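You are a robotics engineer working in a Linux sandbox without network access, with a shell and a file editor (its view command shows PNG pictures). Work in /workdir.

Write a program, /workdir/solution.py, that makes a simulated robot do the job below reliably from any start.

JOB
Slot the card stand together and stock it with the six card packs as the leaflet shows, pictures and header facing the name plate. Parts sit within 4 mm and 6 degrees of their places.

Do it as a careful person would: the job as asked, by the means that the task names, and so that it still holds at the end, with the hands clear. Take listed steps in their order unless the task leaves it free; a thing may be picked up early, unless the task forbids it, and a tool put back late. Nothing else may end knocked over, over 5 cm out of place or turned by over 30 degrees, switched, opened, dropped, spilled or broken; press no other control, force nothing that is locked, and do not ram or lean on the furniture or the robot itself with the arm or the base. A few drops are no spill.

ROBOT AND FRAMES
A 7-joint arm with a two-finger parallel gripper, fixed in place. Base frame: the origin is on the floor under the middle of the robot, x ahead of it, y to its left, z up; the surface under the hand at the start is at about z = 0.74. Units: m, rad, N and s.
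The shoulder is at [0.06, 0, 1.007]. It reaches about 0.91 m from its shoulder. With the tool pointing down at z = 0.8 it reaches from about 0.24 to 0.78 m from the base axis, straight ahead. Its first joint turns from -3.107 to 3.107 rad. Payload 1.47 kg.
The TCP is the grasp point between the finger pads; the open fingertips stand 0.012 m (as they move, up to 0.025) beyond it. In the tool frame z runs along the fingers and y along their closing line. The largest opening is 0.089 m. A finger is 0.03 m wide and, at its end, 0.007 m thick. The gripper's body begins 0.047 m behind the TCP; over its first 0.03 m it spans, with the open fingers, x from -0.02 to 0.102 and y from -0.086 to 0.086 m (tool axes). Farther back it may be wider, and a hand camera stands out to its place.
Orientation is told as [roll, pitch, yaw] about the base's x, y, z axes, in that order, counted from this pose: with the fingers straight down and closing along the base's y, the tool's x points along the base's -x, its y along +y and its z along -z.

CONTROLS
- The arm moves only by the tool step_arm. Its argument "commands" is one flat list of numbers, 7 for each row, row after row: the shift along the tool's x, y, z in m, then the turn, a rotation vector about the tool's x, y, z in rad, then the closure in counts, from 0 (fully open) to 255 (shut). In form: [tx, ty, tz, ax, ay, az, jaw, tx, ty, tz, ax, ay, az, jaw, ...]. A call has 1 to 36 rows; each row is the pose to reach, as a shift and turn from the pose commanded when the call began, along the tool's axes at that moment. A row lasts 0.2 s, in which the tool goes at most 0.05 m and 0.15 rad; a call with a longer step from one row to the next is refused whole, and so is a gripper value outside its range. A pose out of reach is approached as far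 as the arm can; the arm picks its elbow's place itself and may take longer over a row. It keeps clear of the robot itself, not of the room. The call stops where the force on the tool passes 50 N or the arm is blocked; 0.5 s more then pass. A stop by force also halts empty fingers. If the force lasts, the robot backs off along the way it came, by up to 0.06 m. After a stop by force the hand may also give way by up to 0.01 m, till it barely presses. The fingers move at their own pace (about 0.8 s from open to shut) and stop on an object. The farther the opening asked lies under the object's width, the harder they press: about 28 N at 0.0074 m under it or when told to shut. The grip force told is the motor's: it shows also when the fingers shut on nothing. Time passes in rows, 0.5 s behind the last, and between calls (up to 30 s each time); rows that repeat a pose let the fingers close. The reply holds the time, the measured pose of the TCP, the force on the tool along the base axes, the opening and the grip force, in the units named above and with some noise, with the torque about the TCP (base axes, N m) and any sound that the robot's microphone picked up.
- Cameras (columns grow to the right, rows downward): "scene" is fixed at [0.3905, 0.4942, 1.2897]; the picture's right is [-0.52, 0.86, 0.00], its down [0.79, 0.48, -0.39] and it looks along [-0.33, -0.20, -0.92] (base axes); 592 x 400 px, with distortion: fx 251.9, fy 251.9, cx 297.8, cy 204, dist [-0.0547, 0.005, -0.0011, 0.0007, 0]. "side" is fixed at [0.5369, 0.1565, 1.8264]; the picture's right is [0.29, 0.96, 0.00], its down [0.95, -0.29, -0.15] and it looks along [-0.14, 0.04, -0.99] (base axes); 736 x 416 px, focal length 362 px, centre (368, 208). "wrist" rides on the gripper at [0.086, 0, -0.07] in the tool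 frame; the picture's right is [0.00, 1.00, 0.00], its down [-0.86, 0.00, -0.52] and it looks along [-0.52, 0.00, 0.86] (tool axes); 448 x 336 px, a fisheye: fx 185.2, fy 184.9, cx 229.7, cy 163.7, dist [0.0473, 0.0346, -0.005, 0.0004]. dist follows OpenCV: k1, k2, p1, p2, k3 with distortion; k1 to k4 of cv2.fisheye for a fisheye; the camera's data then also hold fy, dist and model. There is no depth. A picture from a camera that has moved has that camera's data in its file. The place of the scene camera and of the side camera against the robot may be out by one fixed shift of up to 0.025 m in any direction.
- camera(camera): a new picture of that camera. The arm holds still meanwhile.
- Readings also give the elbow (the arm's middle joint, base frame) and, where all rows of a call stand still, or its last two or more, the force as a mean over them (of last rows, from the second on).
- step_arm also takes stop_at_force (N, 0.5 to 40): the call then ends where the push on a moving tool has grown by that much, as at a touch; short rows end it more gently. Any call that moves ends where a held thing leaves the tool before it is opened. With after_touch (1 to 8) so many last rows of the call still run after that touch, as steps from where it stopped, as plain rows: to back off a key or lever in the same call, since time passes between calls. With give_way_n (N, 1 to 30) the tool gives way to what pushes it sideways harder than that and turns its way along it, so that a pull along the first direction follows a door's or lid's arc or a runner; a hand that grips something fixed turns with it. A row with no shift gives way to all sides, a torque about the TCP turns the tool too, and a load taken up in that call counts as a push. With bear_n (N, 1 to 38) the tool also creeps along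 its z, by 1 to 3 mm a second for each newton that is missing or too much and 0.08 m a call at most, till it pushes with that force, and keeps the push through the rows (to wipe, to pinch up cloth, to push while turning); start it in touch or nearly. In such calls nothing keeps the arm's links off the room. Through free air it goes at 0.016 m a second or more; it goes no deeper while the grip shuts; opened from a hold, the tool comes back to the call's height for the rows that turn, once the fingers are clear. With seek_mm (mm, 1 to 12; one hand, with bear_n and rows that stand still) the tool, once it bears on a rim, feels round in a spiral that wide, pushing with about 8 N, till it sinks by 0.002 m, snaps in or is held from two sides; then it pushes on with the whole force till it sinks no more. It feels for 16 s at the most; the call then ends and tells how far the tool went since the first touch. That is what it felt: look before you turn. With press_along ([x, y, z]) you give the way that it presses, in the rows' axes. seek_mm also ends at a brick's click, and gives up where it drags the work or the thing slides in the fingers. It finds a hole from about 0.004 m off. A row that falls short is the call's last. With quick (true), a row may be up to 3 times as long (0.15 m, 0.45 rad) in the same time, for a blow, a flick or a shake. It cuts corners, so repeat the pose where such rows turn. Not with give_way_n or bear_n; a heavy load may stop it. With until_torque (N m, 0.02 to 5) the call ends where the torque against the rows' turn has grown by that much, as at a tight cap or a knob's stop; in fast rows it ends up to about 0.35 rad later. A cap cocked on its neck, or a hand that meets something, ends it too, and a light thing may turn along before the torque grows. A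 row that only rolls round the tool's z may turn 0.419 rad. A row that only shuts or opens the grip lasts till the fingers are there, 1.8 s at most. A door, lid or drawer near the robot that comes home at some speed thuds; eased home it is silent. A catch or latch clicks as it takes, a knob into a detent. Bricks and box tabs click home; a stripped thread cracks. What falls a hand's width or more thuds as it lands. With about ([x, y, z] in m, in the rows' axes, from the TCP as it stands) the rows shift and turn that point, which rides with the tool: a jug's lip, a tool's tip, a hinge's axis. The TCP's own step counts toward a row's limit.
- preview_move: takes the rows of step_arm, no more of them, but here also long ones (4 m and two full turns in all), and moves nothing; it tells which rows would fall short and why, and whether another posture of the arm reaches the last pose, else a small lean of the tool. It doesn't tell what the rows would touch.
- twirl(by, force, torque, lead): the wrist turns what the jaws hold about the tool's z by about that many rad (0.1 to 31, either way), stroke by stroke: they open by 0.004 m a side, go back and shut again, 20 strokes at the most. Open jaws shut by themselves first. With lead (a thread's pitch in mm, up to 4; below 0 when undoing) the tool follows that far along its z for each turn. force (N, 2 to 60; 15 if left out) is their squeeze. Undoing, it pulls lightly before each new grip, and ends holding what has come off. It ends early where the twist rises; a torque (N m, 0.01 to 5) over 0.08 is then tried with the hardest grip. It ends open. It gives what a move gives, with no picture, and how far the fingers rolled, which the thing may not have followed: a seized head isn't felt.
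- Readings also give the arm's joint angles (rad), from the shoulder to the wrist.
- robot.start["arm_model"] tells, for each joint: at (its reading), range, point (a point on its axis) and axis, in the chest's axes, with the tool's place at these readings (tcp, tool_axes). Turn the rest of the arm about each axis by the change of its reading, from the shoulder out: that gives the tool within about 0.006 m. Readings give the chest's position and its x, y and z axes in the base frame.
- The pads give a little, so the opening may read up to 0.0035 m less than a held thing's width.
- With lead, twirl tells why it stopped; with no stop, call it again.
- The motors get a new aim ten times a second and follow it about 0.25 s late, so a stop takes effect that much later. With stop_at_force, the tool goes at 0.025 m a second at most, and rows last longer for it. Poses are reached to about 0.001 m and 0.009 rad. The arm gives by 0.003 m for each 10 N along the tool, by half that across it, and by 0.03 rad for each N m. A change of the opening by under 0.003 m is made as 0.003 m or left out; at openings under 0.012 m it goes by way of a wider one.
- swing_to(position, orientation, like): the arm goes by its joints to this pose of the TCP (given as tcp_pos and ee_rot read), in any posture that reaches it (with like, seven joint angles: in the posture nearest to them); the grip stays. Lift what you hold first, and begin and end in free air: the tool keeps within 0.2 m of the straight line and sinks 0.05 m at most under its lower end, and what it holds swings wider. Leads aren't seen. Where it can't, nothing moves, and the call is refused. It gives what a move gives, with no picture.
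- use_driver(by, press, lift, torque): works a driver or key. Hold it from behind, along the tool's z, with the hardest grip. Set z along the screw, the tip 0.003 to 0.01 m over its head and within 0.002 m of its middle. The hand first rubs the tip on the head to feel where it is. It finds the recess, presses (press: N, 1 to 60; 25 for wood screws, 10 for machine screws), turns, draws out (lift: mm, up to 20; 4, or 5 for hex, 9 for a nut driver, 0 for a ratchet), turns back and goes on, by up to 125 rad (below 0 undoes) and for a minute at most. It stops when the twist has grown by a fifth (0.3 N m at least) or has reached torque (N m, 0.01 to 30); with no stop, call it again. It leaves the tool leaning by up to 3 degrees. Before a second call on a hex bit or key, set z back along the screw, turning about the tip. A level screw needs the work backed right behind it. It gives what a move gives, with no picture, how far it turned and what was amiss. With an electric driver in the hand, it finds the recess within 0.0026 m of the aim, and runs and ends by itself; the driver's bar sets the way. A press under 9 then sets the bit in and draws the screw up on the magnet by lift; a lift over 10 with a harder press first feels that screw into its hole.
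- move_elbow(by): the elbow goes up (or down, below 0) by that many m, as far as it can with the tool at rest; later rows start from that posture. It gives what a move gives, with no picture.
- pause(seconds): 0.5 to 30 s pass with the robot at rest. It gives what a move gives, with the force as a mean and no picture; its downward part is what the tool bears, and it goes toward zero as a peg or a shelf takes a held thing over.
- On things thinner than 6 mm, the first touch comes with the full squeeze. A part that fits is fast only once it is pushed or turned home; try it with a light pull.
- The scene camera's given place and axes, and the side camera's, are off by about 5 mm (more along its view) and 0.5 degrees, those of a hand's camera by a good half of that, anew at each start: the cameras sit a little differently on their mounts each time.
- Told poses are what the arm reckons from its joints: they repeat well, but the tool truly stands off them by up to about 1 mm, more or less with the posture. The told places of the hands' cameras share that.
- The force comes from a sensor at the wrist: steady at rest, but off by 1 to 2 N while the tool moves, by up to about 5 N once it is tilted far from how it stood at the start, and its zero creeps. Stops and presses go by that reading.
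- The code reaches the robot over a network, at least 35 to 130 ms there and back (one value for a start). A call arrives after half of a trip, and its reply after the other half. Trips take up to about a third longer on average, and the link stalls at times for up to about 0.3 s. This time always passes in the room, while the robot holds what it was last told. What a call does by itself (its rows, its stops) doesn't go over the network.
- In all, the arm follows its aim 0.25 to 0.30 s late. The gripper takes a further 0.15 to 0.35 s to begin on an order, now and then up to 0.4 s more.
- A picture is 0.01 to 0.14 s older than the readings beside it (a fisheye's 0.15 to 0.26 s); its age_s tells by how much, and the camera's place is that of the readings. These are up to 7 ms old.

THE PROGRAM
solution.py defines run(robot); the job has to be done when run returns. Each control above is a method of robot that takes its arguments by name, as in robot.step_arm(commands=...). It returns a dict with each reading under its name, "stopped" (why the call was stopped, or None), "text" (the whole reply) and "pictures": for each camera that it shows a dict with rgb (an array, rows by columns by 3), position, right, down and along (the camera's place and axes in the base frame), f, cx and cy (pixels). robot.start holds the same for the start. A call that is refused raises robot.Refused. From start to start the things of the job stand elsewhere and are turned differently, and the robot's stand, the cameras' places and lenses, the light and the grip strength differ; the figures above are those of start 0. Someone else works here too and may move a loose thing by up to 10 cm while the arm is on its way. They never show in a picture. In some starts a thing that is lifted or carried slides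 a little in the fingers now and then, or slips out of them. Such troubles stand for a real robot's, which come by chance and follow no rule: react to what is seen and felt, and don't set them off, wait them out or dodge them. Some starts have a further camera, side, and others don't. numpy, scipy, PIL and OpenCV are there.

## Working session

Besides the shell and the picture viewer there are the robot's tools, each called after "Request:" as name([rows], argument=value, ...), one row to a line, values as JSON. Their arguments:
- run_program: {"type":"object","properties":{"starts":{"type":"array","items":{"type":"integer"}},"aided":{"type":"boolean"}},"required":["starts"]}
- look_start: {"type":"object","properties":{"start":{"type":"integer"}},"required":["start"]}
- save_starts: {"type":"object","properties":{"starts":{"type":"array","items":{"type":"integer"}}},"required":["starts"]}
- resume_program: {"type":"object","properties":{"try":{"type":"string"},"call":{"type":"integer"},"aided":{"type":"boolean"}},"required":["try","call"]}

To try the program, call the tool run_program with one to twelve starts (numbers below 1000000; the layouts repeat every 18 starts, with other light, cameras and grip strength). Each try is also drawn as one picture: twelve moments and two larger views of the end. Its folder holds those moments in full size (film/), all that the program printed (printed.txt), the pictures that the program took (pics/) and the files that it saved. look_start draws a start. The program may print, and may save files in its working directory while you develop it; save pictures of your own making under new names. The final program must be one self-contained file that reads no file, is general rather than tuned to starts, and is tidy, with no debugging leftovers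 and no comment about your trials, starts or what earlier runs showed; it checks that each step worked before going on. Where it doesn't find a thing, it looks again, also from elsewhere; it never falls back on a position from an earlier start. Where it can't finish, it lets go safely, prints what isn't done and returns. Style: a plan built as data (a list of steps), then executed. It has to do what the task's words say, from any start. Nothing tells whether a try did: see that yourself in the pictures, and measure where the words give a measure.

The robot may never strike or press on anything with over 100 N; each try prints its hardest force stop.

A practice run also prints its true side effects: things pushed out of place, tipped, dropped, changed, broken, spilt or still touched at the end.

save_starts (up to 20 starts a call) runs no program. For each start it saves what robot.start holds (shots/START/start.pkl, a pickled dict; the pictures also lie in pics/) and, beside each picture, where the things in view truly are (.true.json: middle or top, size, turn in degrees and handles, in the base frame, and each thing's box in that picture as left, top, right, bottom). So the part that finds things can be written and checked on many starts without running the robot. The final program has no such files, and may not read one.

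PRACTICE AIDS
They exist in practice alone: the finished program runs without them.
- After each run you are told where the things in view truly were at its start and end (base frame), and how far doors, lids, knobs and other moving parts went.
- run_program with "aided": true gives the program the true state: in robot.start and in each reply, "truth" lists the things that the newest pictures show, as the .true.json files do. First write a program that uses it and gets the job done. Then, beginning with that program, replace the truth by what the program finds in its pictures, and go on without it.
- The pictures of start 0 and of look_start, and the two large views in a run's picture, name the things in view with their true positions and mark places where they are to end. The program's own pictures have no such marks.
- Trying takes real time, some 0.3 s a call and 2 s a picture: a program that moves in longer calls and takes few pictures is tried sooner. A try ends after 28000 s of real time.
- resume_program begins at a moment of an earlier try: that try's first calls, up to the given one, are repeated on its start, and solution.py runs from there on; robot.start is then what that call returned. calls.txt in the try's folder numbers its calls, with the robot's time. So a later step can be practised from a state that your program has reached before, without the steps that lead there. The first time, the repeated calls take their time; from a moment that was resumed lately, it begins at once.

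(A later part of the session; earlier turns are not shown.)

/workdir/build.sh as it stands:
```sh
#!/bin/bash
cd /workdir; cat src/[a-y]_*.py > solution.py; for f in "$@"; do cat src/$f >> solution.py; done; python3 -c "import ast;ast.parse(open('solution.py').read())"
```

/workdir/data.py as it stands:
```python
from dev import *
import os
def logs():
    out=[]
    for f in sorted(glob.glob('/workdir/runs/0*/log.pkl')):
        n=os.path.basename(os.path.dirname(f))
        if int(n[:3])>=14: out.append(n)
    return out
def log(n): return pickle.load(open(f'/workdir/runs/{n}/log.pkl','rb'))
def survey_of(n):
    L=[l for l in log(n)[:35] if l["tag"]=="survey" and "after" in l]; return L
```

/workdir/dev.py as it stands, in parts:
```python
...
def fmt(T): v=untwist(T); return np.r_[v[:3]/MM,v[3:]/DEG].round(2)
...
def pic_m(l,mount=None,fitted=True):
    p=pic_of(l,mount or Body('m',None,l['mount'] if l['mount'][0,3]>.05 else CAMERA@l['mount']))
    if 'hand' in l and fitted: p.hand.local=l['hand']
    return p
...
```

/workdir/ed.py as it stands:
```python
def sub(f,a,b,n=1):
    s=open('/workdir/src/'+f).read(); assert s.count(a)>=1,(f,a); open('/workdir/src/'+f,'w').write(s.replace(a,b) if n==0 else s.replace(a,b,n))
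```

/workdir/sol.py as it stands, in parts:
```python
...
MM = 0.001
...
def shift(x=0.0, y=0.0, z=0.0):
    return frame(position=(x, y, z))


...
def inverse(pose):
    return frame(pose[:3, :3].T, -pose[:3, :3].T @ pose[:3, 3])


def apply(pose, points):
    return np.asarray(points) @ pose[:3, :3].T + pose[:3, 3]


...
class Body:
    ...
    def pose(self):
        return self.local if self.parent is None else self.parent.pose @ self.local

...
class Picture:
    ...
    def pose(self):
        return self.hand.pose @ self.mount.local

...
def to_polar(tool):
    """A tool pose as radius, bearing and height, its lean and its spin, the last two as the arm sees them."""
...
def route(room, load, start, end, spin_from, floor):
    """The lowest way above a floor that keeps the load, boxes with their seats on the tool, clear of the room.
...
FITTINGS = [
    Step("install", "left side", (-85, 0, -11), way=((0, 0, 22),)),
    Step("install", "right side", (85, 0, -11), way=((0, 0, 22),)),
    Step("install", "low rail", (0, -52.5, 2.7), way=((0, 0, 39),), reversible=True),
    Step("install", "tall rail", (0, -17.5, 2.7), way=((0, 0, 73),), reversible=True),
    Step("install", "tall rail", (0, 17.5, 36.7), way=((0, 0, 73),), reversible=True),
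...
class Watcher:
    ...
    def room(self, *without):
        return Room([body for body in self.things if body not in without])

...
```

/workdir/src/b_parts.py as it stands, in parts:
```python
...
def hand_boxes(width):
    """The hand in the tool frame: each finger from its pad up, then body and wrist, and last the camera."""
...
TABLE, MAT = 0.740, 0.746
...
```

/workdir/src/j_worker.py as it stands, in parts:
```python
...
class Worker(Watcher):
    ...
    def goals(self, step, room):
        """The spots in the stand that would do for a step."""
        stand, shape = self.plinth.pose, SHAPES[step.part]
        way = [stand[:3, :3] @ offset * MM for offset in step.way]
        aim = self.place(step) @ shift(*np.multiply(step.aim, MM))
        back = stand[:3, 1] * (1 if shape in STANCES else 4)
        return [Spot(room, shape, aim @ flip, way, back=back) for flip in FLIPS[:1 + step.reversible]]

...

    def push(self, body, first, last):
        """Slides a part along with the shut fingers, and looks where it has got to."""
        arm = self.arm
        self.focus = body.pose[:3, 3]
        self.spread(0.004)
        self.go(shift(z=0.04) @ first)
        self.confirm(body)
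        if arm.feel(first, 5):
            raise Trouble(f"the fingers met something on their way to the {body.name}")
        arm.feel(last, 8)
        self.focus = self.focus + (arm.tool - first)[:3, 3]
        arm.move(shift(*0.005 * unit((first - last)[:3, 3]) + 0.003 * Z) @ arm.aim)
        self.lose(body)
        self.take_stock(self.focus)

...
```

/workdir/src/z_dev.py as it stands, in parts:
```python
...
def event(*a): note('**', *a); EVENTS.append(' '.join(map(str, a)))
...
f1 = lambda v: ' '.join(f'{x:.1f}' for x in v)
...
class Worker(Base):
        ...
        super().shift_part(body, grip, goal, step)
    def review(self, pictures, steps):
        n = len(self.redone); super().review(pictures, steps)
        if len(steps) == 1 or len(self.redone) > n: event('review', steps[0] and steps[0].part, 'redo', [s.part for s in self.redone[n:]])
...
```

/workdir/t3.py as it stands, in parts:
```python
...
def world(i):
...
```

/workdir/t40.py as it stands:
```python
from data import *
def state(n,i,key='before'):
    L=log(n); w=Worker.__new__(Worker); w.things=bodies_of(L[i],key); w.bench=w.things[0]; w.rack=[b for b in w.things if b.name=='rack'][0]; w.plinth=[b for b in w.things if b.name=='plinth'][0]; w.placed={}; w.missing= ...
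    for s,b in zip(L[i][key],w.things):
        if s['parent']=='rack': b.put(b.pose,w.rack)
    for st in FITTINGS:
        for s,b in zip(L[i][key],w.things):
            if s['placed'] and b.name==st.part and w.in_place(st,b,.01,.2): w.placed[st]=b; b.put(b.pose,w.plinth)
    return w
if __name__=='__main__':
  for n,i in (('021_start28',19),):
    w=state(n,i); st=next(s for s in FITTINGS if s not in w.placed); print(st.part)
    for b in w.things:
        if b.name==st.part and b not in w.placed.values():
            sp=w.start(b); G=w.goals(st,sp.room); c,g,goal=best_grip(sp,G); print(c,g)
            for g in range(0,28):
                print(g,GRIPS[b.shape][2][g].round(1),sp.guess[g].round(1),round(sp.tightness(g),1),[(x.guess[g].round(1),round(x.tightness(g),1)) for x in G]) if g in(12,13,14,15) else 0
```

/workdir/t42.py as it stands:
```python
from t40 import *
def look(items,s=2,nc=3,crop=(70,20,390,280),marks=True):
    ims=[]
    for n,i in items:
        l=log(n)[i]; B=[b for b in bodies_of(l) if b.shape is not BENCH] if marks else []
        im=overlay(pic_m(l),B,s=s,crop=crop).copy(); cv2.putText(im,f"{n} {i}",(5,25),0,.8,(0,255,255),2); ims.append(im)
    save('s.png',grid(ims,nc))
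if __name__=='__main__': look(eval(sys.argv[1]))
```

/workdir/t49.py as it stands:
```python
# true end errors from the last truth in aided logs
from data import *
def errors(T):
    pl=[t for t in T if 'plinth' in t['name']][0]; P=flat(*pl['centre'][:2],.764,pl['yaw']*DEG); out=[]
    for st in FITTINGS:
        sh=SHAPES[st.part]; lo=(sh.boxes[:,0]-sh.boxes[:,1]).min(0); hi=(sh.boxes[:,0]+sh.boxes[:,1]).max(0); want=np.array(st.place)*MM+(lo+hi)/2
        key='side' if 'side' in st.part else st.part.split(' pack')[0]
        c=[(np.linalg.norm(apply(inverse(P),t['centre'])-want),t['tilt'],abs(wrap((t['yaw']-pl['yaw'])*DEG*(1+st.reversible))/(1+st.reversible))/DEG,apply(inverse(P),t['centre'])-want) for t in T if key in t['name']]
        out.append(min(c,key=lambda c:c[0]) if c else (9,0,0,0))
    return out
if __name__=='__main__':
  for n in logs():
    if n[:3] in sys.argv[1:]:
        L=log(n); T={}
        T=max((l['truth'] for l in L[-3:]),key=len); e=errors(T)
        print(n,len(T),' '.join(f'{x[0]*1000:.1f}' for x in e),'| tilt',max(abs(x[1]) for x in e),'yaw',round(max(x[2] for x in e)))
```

Request:
resume_program(try="025_start65", call=412, aided=true)

```text
start 65: the program ran to its end; ended at 969 s after 4 calls; force stops 0; side effects: none; picture: runs/027_start65/film.png
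truly, at the start (base frame, m): stand plinth middle [0.493, 0.207, 0.755], turned -138.0 degrees; stepped side middle [0.371, 0.399, 0.824], turned -134.0 degrees; stepped side middle [0.414, 0.443, 0.824], turned -134.0 degrees; low rail middle [0.276, 0.301, 0.771], turned -44.0 degrees; tall rail middle [0.307, 0.333, 0.788], turned -44.0 degrees; tall rail middle [0.339, 0.365, 0.788], turned -44.0 degrees; header panel middle [0.45, 0.48, 0.814], turned -44.0 degrees; divided shelf middle [0.797, 0.093, 0.772], turned 125.0 degrees; strawberry card pack middle [0.636, 0.04, 0.784], turned -41.0 degrees; strawberry card pack middle [0.634, -0.113, 0.784], turned -38.0 degrees; divided shelf middle [0.801, 0.178, 0.772], turned 140.0 degrees; sunflower card pack middle [0.771, 0.023, 0.784], turned -41.0 degrees; sunflower card pack middle [0.591, -0.006, 0.784], turned -48.0 degrees; divided shelf middle [0.663, 0.293, 0.772], turned 132.0 degrees; rose card pack middle [0.699, 0.075, 0.784], turned -112.0 degrees; rose card pack middle [0.813, -0.064, 0.784], turned -65.0 degrees
truly, at the end (base frame, m): stand plinth middle [0.493, 0.207, 0.755], turned -138.0 degrees; stepped side middle [0.553, 0.26, 0.825], turned -138.0 degrees; stepped side middle [0.432, 0.153, 0.825], turned -138.0 degrees; low rail middle [0.458, 0.245, 0.786], turned 42.0 degrees; tall rail middle [0.481, 0.219, 0.803], turned -138.0 degrees; tall rail middle [0.505, 0.193, 0.837], turned -138.0 degrees; header panel middle [0.528, 0.167, 0.897], turned -138.0 degrees; divided shelf middle [0.517, 0.18, 0.864], turned 42.0 degrees; strawberry card pack middle [0.636, 0.04, 0.784], turned -41.0 degrees; strawberry card pack middle [0.634, -0.113, 0.784], turned -38.0 degrees;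 divided shelf middle [0.493, 0.205, 0.83], turned -138.0 degrees; sunflower card pack middle [0.771, 0.023, 0.784], turned -41.0 degrees; sunflower card pack middle [0.591, -0.006, 0.784], turned -48.0 degrees; divided shelf middle [0.47, 0.232, 0.796], turned 42.0 degrees; rose card pack middle [0.548, 0.209, 0.881], turned -139.0 degrees; rose card pack middle [0.662, 0.299, 0.756], turned 108.0 degrees
ble = worker.attempt(step)
  File "solution.py", line 1973, in attempt
    return action(step) if step.part else action()
           ~~~~~~^^^^^^
  File "solution.py", line 1932, in install
    self.push(*self.way_out(due))
    ~~~~~~~~~^^^^^^^^^^^^^^^^^^^^
  File "solution.py", line 1886, in push
    self.confirm(body)
    ~~~~~~~~~~~~^^^^^^
  File "solution.py", line 1779, in confirm
    picture, found = self.measure({body: looseness(body)})
                     ~~~~~~~~~~~~^^^^^^^^^^^^^^^^^^^^^^^^^
  File "solution.py", line 2040, in measure
    picture, found = super().measure(free); body = list(free)[-1]; l = self.log[-1]
                     ~~~~~~~~~~~~~~~^^^^^^
  File "solution.py", line 1506, in measure
    picture = self.look()
  File "solution.py", line 2036, in look
    tag = next(n for n in names if n in ('survey', 'take_stock', 'measure_load', 'take', 'put'))
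StopIteration

 | worst 2.2
```

```bash
cd /workdir; sed -i "s/'take', 'put'))/'take', 'put', 'push'))/" src/z_dev.py; python - <<'E'
from ed import sub
sub('z_dev.py',"    def review(self","    def push(self, body, first, last):\n        event('push', body.name, f1((last - first)[:2, 3] / MM)); super().push(body, first, last)\n    def review(self")
E
./build.sh z_dev.py z_resume.py
```

```text
(no output)
```

Request:
resume_program(try="025_start65", call=412, aided=true)

```text
start 65: the program ran to its end; ended at 2130 s after 418 calls; force stops 0; side effects: none; picture: runs/028_start65/film.png
truly, at the start (base frame, m): stand plinth middle [0.493, 0.207, 0.755], turned -138.0 degrees; stepped side middle [0.371, 0.399, 0.824], turned -134.0 degrees; stepped side middle [0.414, 0.443, 0.824], turned -134.0 degrees; low rail middle [0.276, 0.301, 0.771], turned -44.0 degrees; tall rail middle [0.307, 0.333, 0.788], turned -44.0 degrees; tall rail middle [0.339, 0.365, 0.788], turned -44.0 degrees; header panel middle [0.45, 0.48, 0.814], turned -44.0 degrees; divided shelf middle [0.797, 0.093, 0.772], turned 125.0 degrees; strawberry card pack middle [0.636, 0.04, 0.784], turned -41.0 degrees; strawberry card pack middle [0.634, -0.113, 0.784], turned -38.0 degrees; divided shelf middle [0.801, 0.178, 0.772], turned 140.0 degrees; sunflower card pack middle [0.771, 0.023, 0.784], turned -41.0 degrees; sunflower card pack middle [0.591, -0.006, 0.784], turned -48.0 degrees; divided shelf middle [0.663, 0.293, 0.772], turned 132.0 degrees; rose card pack middle [0.699, 0.075, 0.784], turned -112.0 degrees; rose card pack middle [0.813, -0.064, 0.784], turned -65.0 degrees
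truly, at the end (base frame, m): stand plinth middle [0.493, 0.207, 0.755], turned -138.0 degrees; stepped side middle [0.553, 0.26, 0.825], turned -138.0 degrees; stepped side middle [0.432, 0.153, 0.825], turned -138.0 degrees; low rail middle [0.458, 0.245, 0.786], turned 42.0 degrees; tall rail middle [0.481, 0.219, 0.803], turned -138.0 degrees; tall rail middle [0.504, 0.193, 0.837], turned -138.0 degrees; header panel middle [0.528, 0.167, 0.897], turned -138.0 degrees; divided shelf middle [0.516, 0.181, 0.864], turned 42.0 degrees; strawberry card pack middle [0.636, 0.04, 0.784], turned -41.0 degrees; strawberry card pack middle [0.634, -0.113, 0.784], turned -38.0 degrees; divided shelf middle [0.493, 0.206, 0.83], turned -138.0 degrees; sunflower card pack middle [0.771, 0.023, 0.784], turned -41.0 degrees; sunflower card pack middle [0.591, -0.006, 0.784], turned -48.0 degrees; divided shelf middle [0.47, 0.232, 0.796], turned 42.0 degrees; rose card pack middle [0.547, 0.21, 0.881], turned -139.0 degrees; panel holder middle [0.363, 0.39, 0.755], turned -44.0 degrees
Stopped at: install rose pack, because no rose pack can be taken.
Not in place: rose pack, sunflower pack, sunflower pack, strawberry pack, strawberry pack
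push rose pack -82.7 69.4; lose rose pack; move rose pack aside w76 lean 15>15; move rose pack aside w76 lean 28>62; read turned rose pack; move rose pack aside w20 lean 0>0; move rose pack aside w20 lean 35>55; t1179 #23 TROUBLE the part slipped out of the fingers rose pack z1.082; lose rose pack; t1296 #42 TROUBLE no rose pack can be taken None z1.036; t1428 #61 TROUBLE no rose pack can be taken None z1.036; t1556 #80 TROUBLE no rose pack can be taken None z1.036; t1697 #99 TROUBLE no rose pack can be taken None z1.036; t1834 #118 TROUBLE no rose pack can be taken None z1.036; t1971 #137 TROUBLE no rose pack can be taken None z1.036 | worst 2.2
```

```bash
cd /workdir; sed -n '1,60p' runs/028_start65/detail.txt | cut -c1-170; python -c "
from t42 import *
look([('028_start65',i) for i in (0,1,7,10,22,23)],s=2,nc=3)
L=log('028_start65')
for i in range(20,45): print(i,[(t['centre'],t['tilt']) for t in L[i]['truth'] if 'rose' in t['name']])" | head -30
```

```text
  >> 928.7 [] None
** push rose pack -82.7 69.4
0 t969 push rose pack 0.93/39 d[0.5 0.0 0.0 -0.1 -0.2 0.0] hand[-0.1 0.5 1.5] 
  feel False -1.2 -0.1 0.1 0.0 0.1 -0.3 | 0.3 0.0 -0.1
  feel False -1.6 0.8 -0.4 0.0 0.2 -0.3 | 0.6 -0.2 -0.1
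** lose rose pack
adjust 3 #4 0.3 2.1 -0.7 -0.1 0.1 -0.3 rack:0.99 low :0.90 tall:0.93 tall:0.93 left:0.89 righ:0.83 head:0.86 plin:0.95 stra:0.96 stra:0.95 sunf:0.97 sunf:0.98 rose:0.99 s
  find rose pack True 3 0.99/283 1s [595.2 357.4 756.1  86.3  28.6  29.4]
adjust 3 #4 0.3 2.1 -0.7 -0.1 0.1 -0.3 rack:0.99 low :0.89 tall:0.94 tall:0.94 left:0.89 righ:0.85 head:0.86 plin:0.96 stra:0.96 stra:0.95 sunf:0.97 sunf:0.98 rose:0.99 s
** move rose pack aside w76 lean 15>15
4 t1012 take rose pack 0.98/93 d[0.1 0.2 0.1 0.0 -0.0 0.0] hand[0.7 -0.6 0.9] 
  feel False 0.0 0.1 -0.1 -0.0 0.0 0.1 | 0.3 0.0 0.1
5 t1018 take rose pack 0.97/140 d[-0.4 -0.5 -0.5 -0.0 0.1 0.5] hand[0.7 -0.2 0.3] 
  feel False -0.6 -0.4 -0.4 0.0 0.0 0.1 | 0.4 0.0 -0.6
6 t1023 measure_load rose pack 0.88/128 d[-0.2 -3.8 0.1 0.0 0.1 0.8] hand[0.5 -0.2 0.2] 
  >> 1027.1 ["stopped in row 10: the force on the tool changed by as much as was asked; the commanded pose now lies on the row's line, as far along as the tool got"] stop
  feel True 2.2 0.6 -7.4 -0.1 0.4 -0.1 | 0.2 -0.3 0.8
7 t1031 put rose pack 0.98/92 d[0.3 0.2 0.4 -0.0 -0.2 0.0] hand[0.6 -0.6 0.6] 
** move rose pack aside w76 lean 28>62
8 t1047 take rose pack 0.98/125 d[0.1 0.2 -1.0 0.1 -0.2 0.0] hand[-1.3 0.0 1.1] low rail:0.37
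  feel False -0.4 0.1 -0.3 0.0 0.1 0.1 | 0.3 -0.3 0.0
9 t1052 take rose pack 0.96/92 d[-0.2 -0.0 -0.6 -0.5 0.1 0.1] hand[0.3 -1.4 -1.0] 
  feel False 0.6 -0.4 -0.1 -0.0 -0.3 0.2 | 0.5 -0.1 -0.7
10 t1065 measure_load rose pack 0.98/99 d[-0.2 0.1 -0.0 -0.0 0.1 0.1] hand[1.5 1.7 0.9] 
  feel True 5.2 0.2 -3.1 0.1 -0.0 -0.0 | 0.8 -0.1 0.8
11 t1073 put rose pack 0.98/122 d[1.3 0.3 0.0 -0.3 -0.0 0.1] hand[0.5 0.1 1.0] 
move rose pack final w76 lean 0>0
12 t1078 take rose pack 0.99/186 d[-0.6 0.3 0.2 0.0 -0.0 0.0] hand[-1.2 0.7 0.9] 
** read turned rose pack
** move rose pack aside w20 lean 0>0
13 t1095 take rose pack 0.98/96 d[-0.0 0.2 -0.0 -0.1 0.0 -0.0] hand[0.5 0.5 0.7] 
  feel False 0.1 -0.0 0.3 0.2 0.1 0.0 | 0.4 -0.2 -0.1
14 t1101 take rose pack 0.98/88 d[-0.1 0.4 -0.3 -0.1 0.1 0.0] hand[1.0 0.3 0.8] 
  feel False -0.4 -0.2 0.0 0.2 0.1 0.0 | 0.3 -0.3 -0.7
15 t1110 measure_load rose pack 0.98/87 d[-0.6 0.1 0.2 -0.0 -0.3 0.0] hand[0.6 -1.9 -0.3] 
  feel True 0.5 -0.2 -6.8 -0.2 -0.2 -0.1 | 0.4 -0.4 0.0
16 t1118 put rose pack 0.98/97 d[0.1 1.1 0.3 0.4 -0.1 0.1] hand[2.0 -1.3 0.4] 
** move rose pack aside w20 lean 35>55
17 t1134 take rose pack 0.97/99 d[0.1 -0.2 -0.3 0.0 0.0 0.0] hand[0.9 -1.3 -0.6] 
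  feel False 0.2 -0.0 1.0 -0.2 -0.0 0.1 | 0.0 -0.1 0.3
18 t1140 take rose pack 0.98/118 d[-1.2 0.3 0.0 -0.2 0.1 0.4] hand[1.0 -1.9 -0.5] 
  feel False -0.1 0.8 0.3 -0.1 -0.0 0.1 | 0.4 -0.2 -0.5
19 t1151 measure_load rose pack 0.97/118 d[-0.0 0.1 -0.2 -0.1 0.0 -0.0] hand[0.9 -0.6 1.6] 
  feel True 4.1 0.1 -2.6 0.1 0.1 -0.3 | 0.5 -0.3 0.3
20 t1158 put rose pack 0.98/101 d[0.7 0.0 0.1 0.0 0.1 0.3] hand[0.5 -0.5 0.8] 
move rose pack final w76 lean 0>0
21 t1165 take rose pack 0.99/187 d[-0.5 -0.1 0.2 -0.3 -0.0 0.2] hand[-0.4 -0.5 0.6] 
  feel False 0.5 0.1 0.9 -0.2 -0.0 -0.3 | 0.4 -0.1 0.1
22 t1171 take rose pack 0.99/198 d[-0.2 0.6 -1.0 0.0 -0.3 0.1] hand[-0.2 -1.1 0.4] 
  feel False 0.3 -0.0 -0.2 -0.2 0.0 -0.3 | 0.2 -0.2 -0.7
  >> 1178.9 ['stopped in row 27: the held thing left the tool; the commanded pose is now the measured one'] stopped in row 27: the held thing left the tool; the commanded
** t1179 #23 TROUBLE the part slipped out of the fingers rose pack z1.082
   at ['attempt', 'install', 'shift_part', 'shift_part', 'put', 'go', 'follow', 'send']
** lose rose pack
  >> 1180.4 ['heard: thud'] None
  feel False -0.4 -0.3 0.4 -0.0 -0.0 0.1 | 0.3 -0.3 -0.3
adjust 3 #26 0.3 2.1 -0.7 -0.1 0.1 -0.3 rack:0.99 low :0.95 tall:0.95 tall:0.92 left:0.74 righ:0.84 head:0.96 plin:0.97 stra:0.97 stra:0.97 sunf:0.96 sunf:0.88 rose:0.85 
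  find rose pack False 3 0.40/3 3s [ 342.9  517.4  848.1   27.5   41.9 -111. ]
  find rose pack False 7 0.74/80 6s [ 342.7  524.7  851.3   27.1 -108.3 -106.4]
  find rose pack False 13 0.43/167 8s [396.4 552.6 783.2  -0.8   1.2 -57.5]
20 [([0.548, 0.209, 0.881], 0), ([0.62, 0.31, 0.784], 0)]
21 [([0.548, 0.209, 0.881], 0), ([0.62, 0.31, 0.784], 0)]
22 [([0.548, 0.209, 0.881], 0), ([0.62, 0.31, 0.784], 0)]
23 [([0.547, 0.21, 0.881], 0), ([0.227, 0.019, 0.056], 90)]
24 [([0.547, 0.21, 0.881], 0), ([0.227, 0.019, 0.056], 90)]
25 [([0.547, 0.21, 0.881], 0), ([0.227, 0.019, 0.056], 90)]
26 [([0.547, 0.21, 0.881], 0), ([0.227, 0.019, 0.056], 90)]
27 [([0.547, 0.21, 0.881], 0), ([0.227, 0.019, 0.056], 90)]
28 [([0.547, 0.21, 0.881], 0), ([0.227, 0.019, 0.056], 90)]
29 [([0.547, 0.21, 0.881], 0), ([0.227, 0.019, 0.056], 90)]
30 [([0.547, 0.21, 0.881], 0), ([0.227, 0.019, 0.056], 90)]
31 [([0.547, 0.21, 0.881], 0), ([0.227, 0.019, 0.056], 90)]
32 [([0.547, 0.21, 0.881], 0), ([0.227, 0.019, 0.056], 90)]
33 [([0.547, 0.21, 0.881], 0), ([0.227, 0.019, 0.056], 90)]
34 [([0.547, 0.21, 0.881], 0), ([0.227, 0.019, 0.056], 90)]
35 [([0.547, 0.21, 0.881], 0), ([0.227, 0.019, 0.056], 90)]
36 [([0.547, 0.21, 0.881], 0), ([0.227, 0.019, 0.056], 90)]
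37 [([0.547, 0.21, 0.881], 0), ([0.227, 0.019, 0.056], 90)]
38 [([0.547, 0.21, 0.881], 0), ([0.227, 0.019, 0.056], 90)]
39 [([0.547, 0.21, 0.881], 0), ([0.227, 0.019, 0.056], 90)]
40 [([0.547, 0.21, 0.881], 0), ([0.227, 0.019, 0.056], 90)]
41 [([0.547, 0.21, 0.881], 0), ([0.227, 0.019, 0.056], 90)]
42 [([0.547, 0.21, 0.881], 0), ([0.227, 0.019, 0.056], 90)]
43 [([0.547, 0.21, 0.881], 0), ([0.227, 0.019, 0.056], 90)]
44 [([0.547, 0.21, 0.881], 0), ([0.227, 0.019, 0.056], 90)]
```

View /workdir/v/s.png

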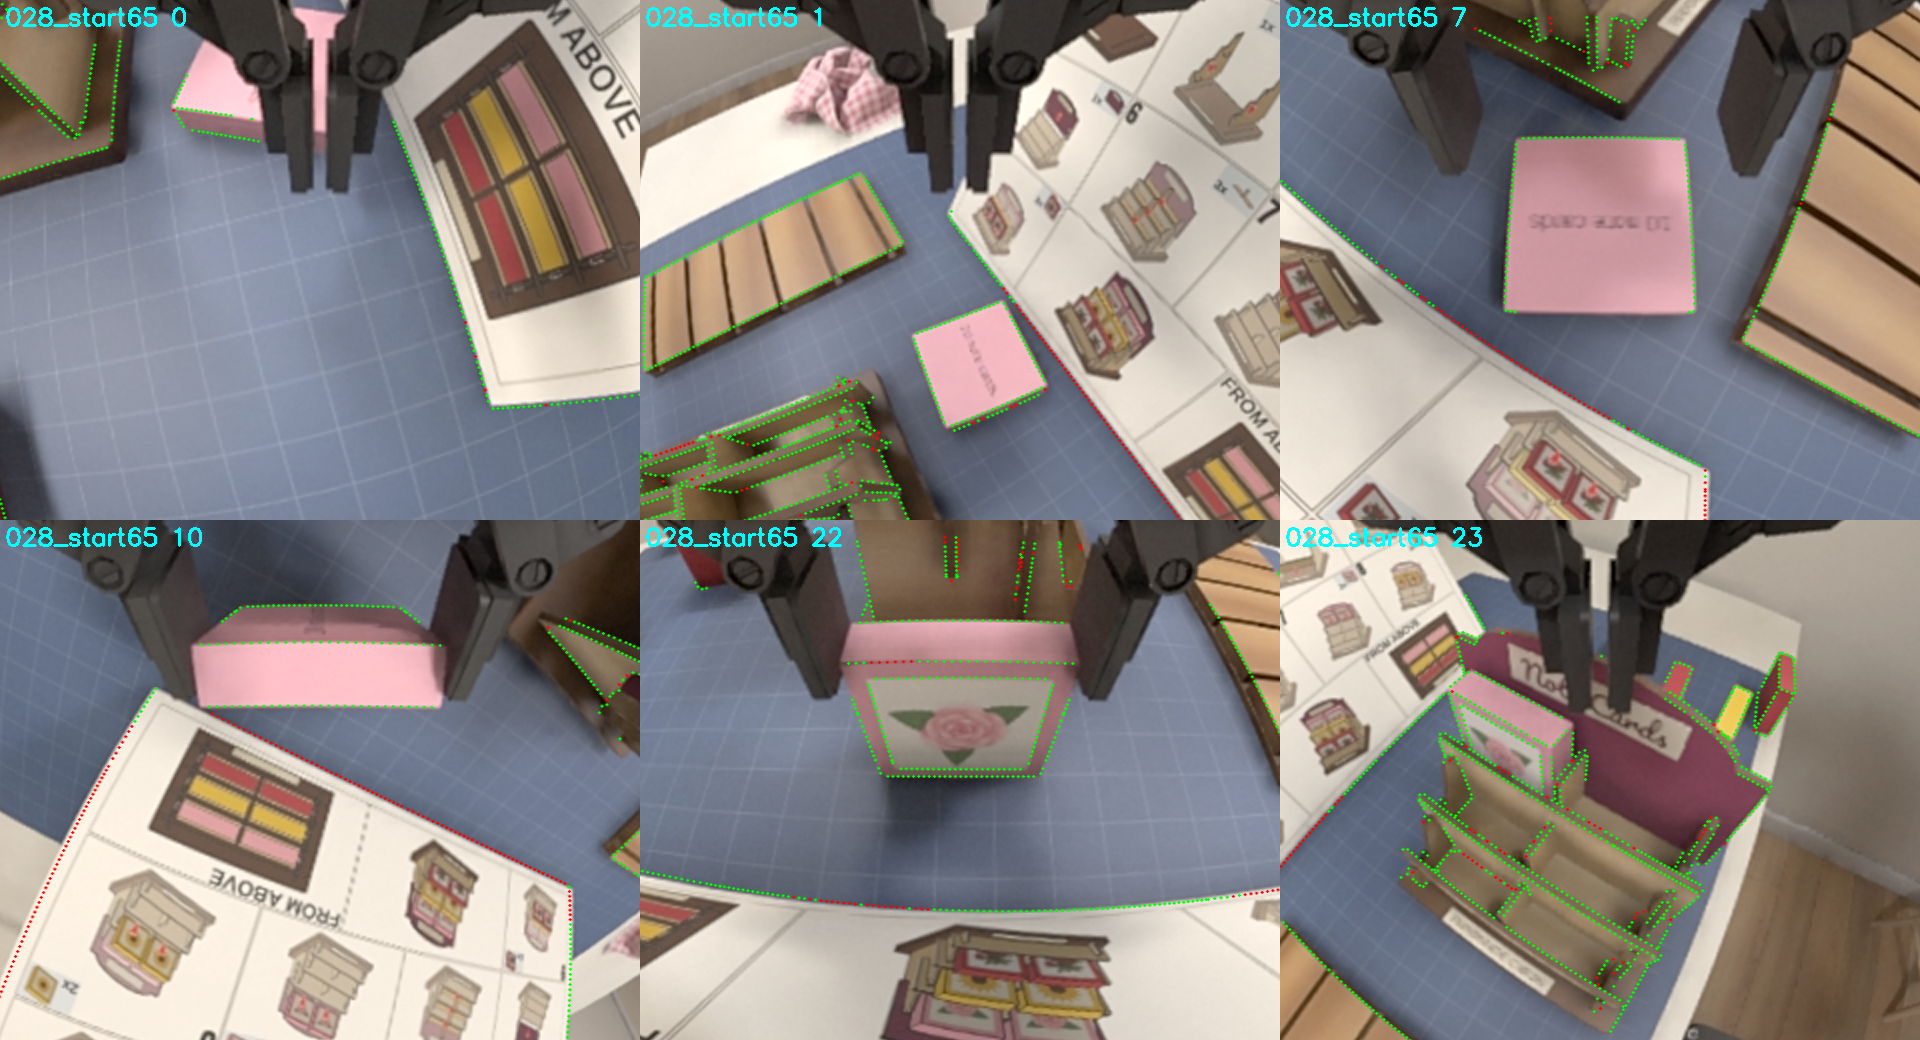

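```bash
cd /workdir; cat > t59.py <<'E'
from t40 import *
for n,i,tgt in (('028_start65',22,None),('025_start57',81,None)):
    L=log(n); w=state(n,i,'after'); l=L[i]; b=w.things[l['index']]; hand=l['hand']; B=inverse(w.bench.pose)
    st=next(s for s in FITTINGS if s not in w.placed); goal=w.goals(st,w.room(b))[0]; seat=inverse(hand)@b.pose
    end=shift(*goal.way[0])@goal.pose@inverse(seat); s0=shift(z=.018)@hand
    legs=route(w.room(b),[(np.eye(4),hand_boxes(.076)),(seat,b.shape.boxes)],s0,end,to_polar(s0)[5],MAT+.085)
    print(n,'plinth',fmt(B@w.plinth.pose),'from',fmt(B@b.pose)[:3],'to',fmt(B@goal.pose)[:3])
    print([tuple(fmt(B@p)[:3].round().astype(int).tolist()) for p in legs[1][::4]])
    # where was the hand at the drop: target of the circle
    P=[pic_m(x).pose for x in L[i+1:i+4]]; print('circle mid',apply(B,np.mean([p[:3,3] for p in P],0)))
    print([(t['centre']) for t in L[i+1]['truth'] if 'rose' in t['name']],[apply(B,t['centre']) for t in L[i+1]['truth'] if 'rose' in t['name']])
E
python t59.py; python - <<'E'
from t3 import world
from dev import *
for i in range(18):
    T,_=world(i); B=inverse(T[0].pose); p=[b for b in T if b.name=='plinth'][0]; print(i,fmt(B@p.pose)[[0,1,5]].round(),'robot',fmt(B)[:2].round(),end=' | ')
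E
```

```text
028_start65 plinth [ -29.55 -151.73   18.      0.      0.    -94.14] from [-10.42  12.07  38.11] to [   2.22 -197.64  137.5 ]
[(-12, 0, 336), (-5, -26, 336), (-1, -61, 336), (0, -95, 336), (1, -130, 336), (-1, -164, 336), (-4, -198, 336)]
circle mid [ 0.003 -0.159  0.335]
[[0.547, 0.21, 0.881], [0.227, 0.019, 0.056]] [array([ 0.007, -0.11 ,  0.135]), array([-0.089, -0.47 , -0.69 ])]
025_start57 plinth [  -0.16 -113.25   18.     -0.     -0.      0.27] from [ 387.74 -133.79   37.51] to [-43.83 -78.45 137.5 ]
[(353, -148, 332), (338, -129, 332), (320, -111, 332), (301, -95, 332), (275, -86, 332), (250, -79, 332), (225, -72, 332), (200, -67, 332), (175, -63, 332), (150, -61, 332), (125, -59, 332), (101, -59, 332), (78, -60, 332), (54, -62, 332), (32, -65, 332), (9, -69, 332), (-12, -74, 332), (-33, -81, 332)]
circle mid [ 0.011 -0.05   0.338]
[[0.404, 0.586, 0.784], [0.175, -0.581, 0.01]] [array([-0.306,  0.117,  0.038]), array([ 0.355, -0.872, -0.736])]
0 [  10.  -97. -166.] robot [ -85. -649.] | 1 [  38. -182. -100.] robot [  76. -605.] | 2 [  -0. -114.    0.] robot [-180. -683.] | 3 [   0. -113.    0.] robot [-180. -583.] | 4 [ -43. -125.  101.] robot [-205. -662.] | 5 [ -27. -128. -110.] robot [ -80. -633.] | 6 [  -6. -194. -166.] robot [-159. -594.] | 7 [ -17. -184.    6.] robot [-163. -712.] | 8 [ -16. -163.  123.] robot [-229. -583.] | 9 [  13. -127.   95.] robot [-185. -640.] | 10 [ -45. -146.  -85.] robot [-190. -624.] | 11 [ -29. -150.  -94.] robot [-239. -641.] | 12 [   9. -157.  129.] robot [ -98. -575.] | 13 [   0. -130. -165.] robot [-113. -698.] | 14 [  18. -155.   12.] robot [-268. -642.] | 15 [  31. -176.   90.] robot [-187. -583.] | 16 [   1. -115.    0.] robot [ -14. -639.] | 17 [  22. -152. -174.] robot [-300. -620.] | 
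```

```bash
cd /workdir; python t49.py 024 025 | cut -c1-140; cat > t60.py <<'E'
import glob,re,sys,numpy as np,collections
np.set_printoptions(suppress=True,precision=2,linewidth=200)
D=collections.defaultdict(list)
for f in sorted(sum((glob.glob(f'runs/{r}*/detail.txt') for r in sys.argv[1:]),[])):
    F=[l for l in open(f) if l.startswith('final')]
    if len(F)<15: continue
    c=collections.Counter()
    for l in F:
        n=l[6:l.index('[')].strip(); v=np.array(l[l.index('[')+1:l.index(']')].split(),float); c[n]+=1; D[n+str(c[n])].append(v[:3])
for k,v in D.items(): v=np.array(v); print(f'{k:18}',len(v),'mean',v.mean(0),'sd',v.std(0),'max',np.linalg.norm(v,axis=1).max().round(1))
E
python t60.py 024 025
```

```text
024_start38 16 0.7 0.7 0.3 0.6 0.9 0.9 1.4 1.5 2.0 1.9 1.9 1.8 1.3 2.6 1.9 | tilt 0 yaw 1
024_start40 16 1.6 0.8 0.7 1.0 1.3 0.8 2.5 2.1 1.3 0.6 2.2 0.5 2.7 2.6 0.9 | tilt 0 yaw 1
024_start43 16 0.7 0.7 0.9 0.6 1.0 0.7 0.8 1.5 1.5 1.1 1.6 1.9 1.4 2.3 1.6 | tilt 0 yaw 1
024_start44 16 0.7 0.7 0.7 0.5 0.5 0.4 1.2 1.1 1.5 1.2 2.2 2.1 1.6 3.0 2.4 | tilt 0 yaw 1
024_start45 16 0.9 0.1 0.6 1.2 1.1 1.3 1.7 2.1 1.7 1.2 2.2 1.3 2.4 2.7 1.2 | tilt 0 yaw 1
024_start46 16 1.5 0.4 0.9 0.7 1.1 1.0 0.9 1.5 1.2 1.4 1.5 1.5 1.5 2.2 1.9 | tilt 0 yaw 1
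024_start50 16 1.1 1.2 1.0 0.9 1.4 0.6 0.7 1.1 1.8 1.1 2.9 1.6 2.4 0.5 1.9 | tilt 0 yaw 1
024_start52 16 1.1 1.2 0.6 0.6 0.6 0.6 0.5 1.5 1.5 1.4 1.0 1.0 2.0 1.0 1.4 | tilt 0 yaw 1
024_start53 16 0.1 1.1 1.1 1.2 0.6 0.5 1.2 1.1 1.1 1.7 1.5 1.6 1.8 1.5 0.9 | tilt 0 yaw 0
024_start54 16 0.8 0.9 0.3 1.0 1.0 1.0 1.5 1.5 1.1 1.7 1.7 0.4 1.7 1.7 2.1 | tilt 0 yaw 0
025_start55 16 0.7 1.3 1.1 1.2 1.1 1.0 1.4 2.1 1.7 2.2 0.5 1.5 1.6 1.4 0.8 | tilt 0 yaw 0
025_start57 16 0.7 0.9 1.2 0.6 0.8 0.3 0.9 0.5 0.9 2.1 85.8 369.3 286.9 238.4 155.8 | tilt 0 yaw 86
025_start59 16 0.4 1.0 0.7 1.0 0.7 1.0 1.4 1.5 1.2 1.5 1.8 1.3 2.0 1.8 1.5 | tilt 1 yaw 0
025_start60 16 0.8 1.3 0.3 0.3 1.0 0.3 1.1 1.5 1.1 1.7 1.0 1.7 1.2 2.0 1.4 | tilt 0 yaw 0
025_start63 16 0.9 0.1 0.6 1.2 1.1 1.3 1.7 2.1 1.7 1.2 1.6 0.3 2.4 0.8 1.9 | tilt 0 yaw 2
025_start65 16 1.6 0.7 1.1 1.1 1.1 1.0 1.3 2.1 1.2 0.4 84.2 258.0 234.2 260.8 259.0 | tilt 0 yaw 97
025_start66 16 0.6 0.5 0.6 0.5 0.7 0.6 1.6 48.0 96.8 320.1 314.1 273.5 312.1 130.0 194.2 | tilt 0 yaw 148
025_start69 16 0.9 0.9 0.3 0.6 0.8 0.3 0.9 1.1 0.6 1.1 1.9 1.3 2.3 1.8 2.8 | tilt 0 yaw 0
left side1         15 mean [0.13 0.03 0.96] sd [0.22 0.18 0.62] max 2.0
right side1        15 mean [-0.39  0.06  0.99] sd [0.33 0.2  0.32] max 1.7
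low rail1          15 mean [-0.15 -0.06 -0.28] sd [0.26 0.22 0.38] max 0.9
tall rail1         15 mean [ 0.01  0.01 -0.23] sd [0.26 0.17 0.38] max 0.8
tall rail2         15 mean [ 0.02  0.18 -0.19] sd [0.23 0.12 0.57] max 1.5
header1            15 mean [-0.15  0.18  0.24] sd [0.36 0.31 0.59] max 1.7
shelf1             15 mean [-0.07  1.17  0.57] sd [0.35 0.23 0.76] max 2.2
shelf2             15 mean [0.09 0.95 0.69] sd [0.46 0.2  0.36] max 1.7
shelf3             15 mean [0.12 0.69 0.37] sd [0.39 0.33 0.44] max 1.5
rose pack1         15 mean [-1.44 -0.19  0.69] sd [0.44 0.6  0.45] max 2.3
rose pack2         15 mean [ 1.29 -0.24  0.85] sd [0.99 0.82 0.49] max 2.8
sunflower pack1    15 mean [-1.31 -0.24  0.5 ] sd [0.52 0.6  0.43] max 2.2
sunflower pack2    15 mean [ 1.74 -0.03  0.52] sd [0.26 0.78 0.43] max 2.6
strawberry pack1   15 mean [-1.49 -0.54  0.15] sd [0.54 0.78 0.43] max 2.5
strawberry pack2   15 mean [ 1.55 -0.34  0.27] sd [0.35 0.71 0.55] max 2.4
```

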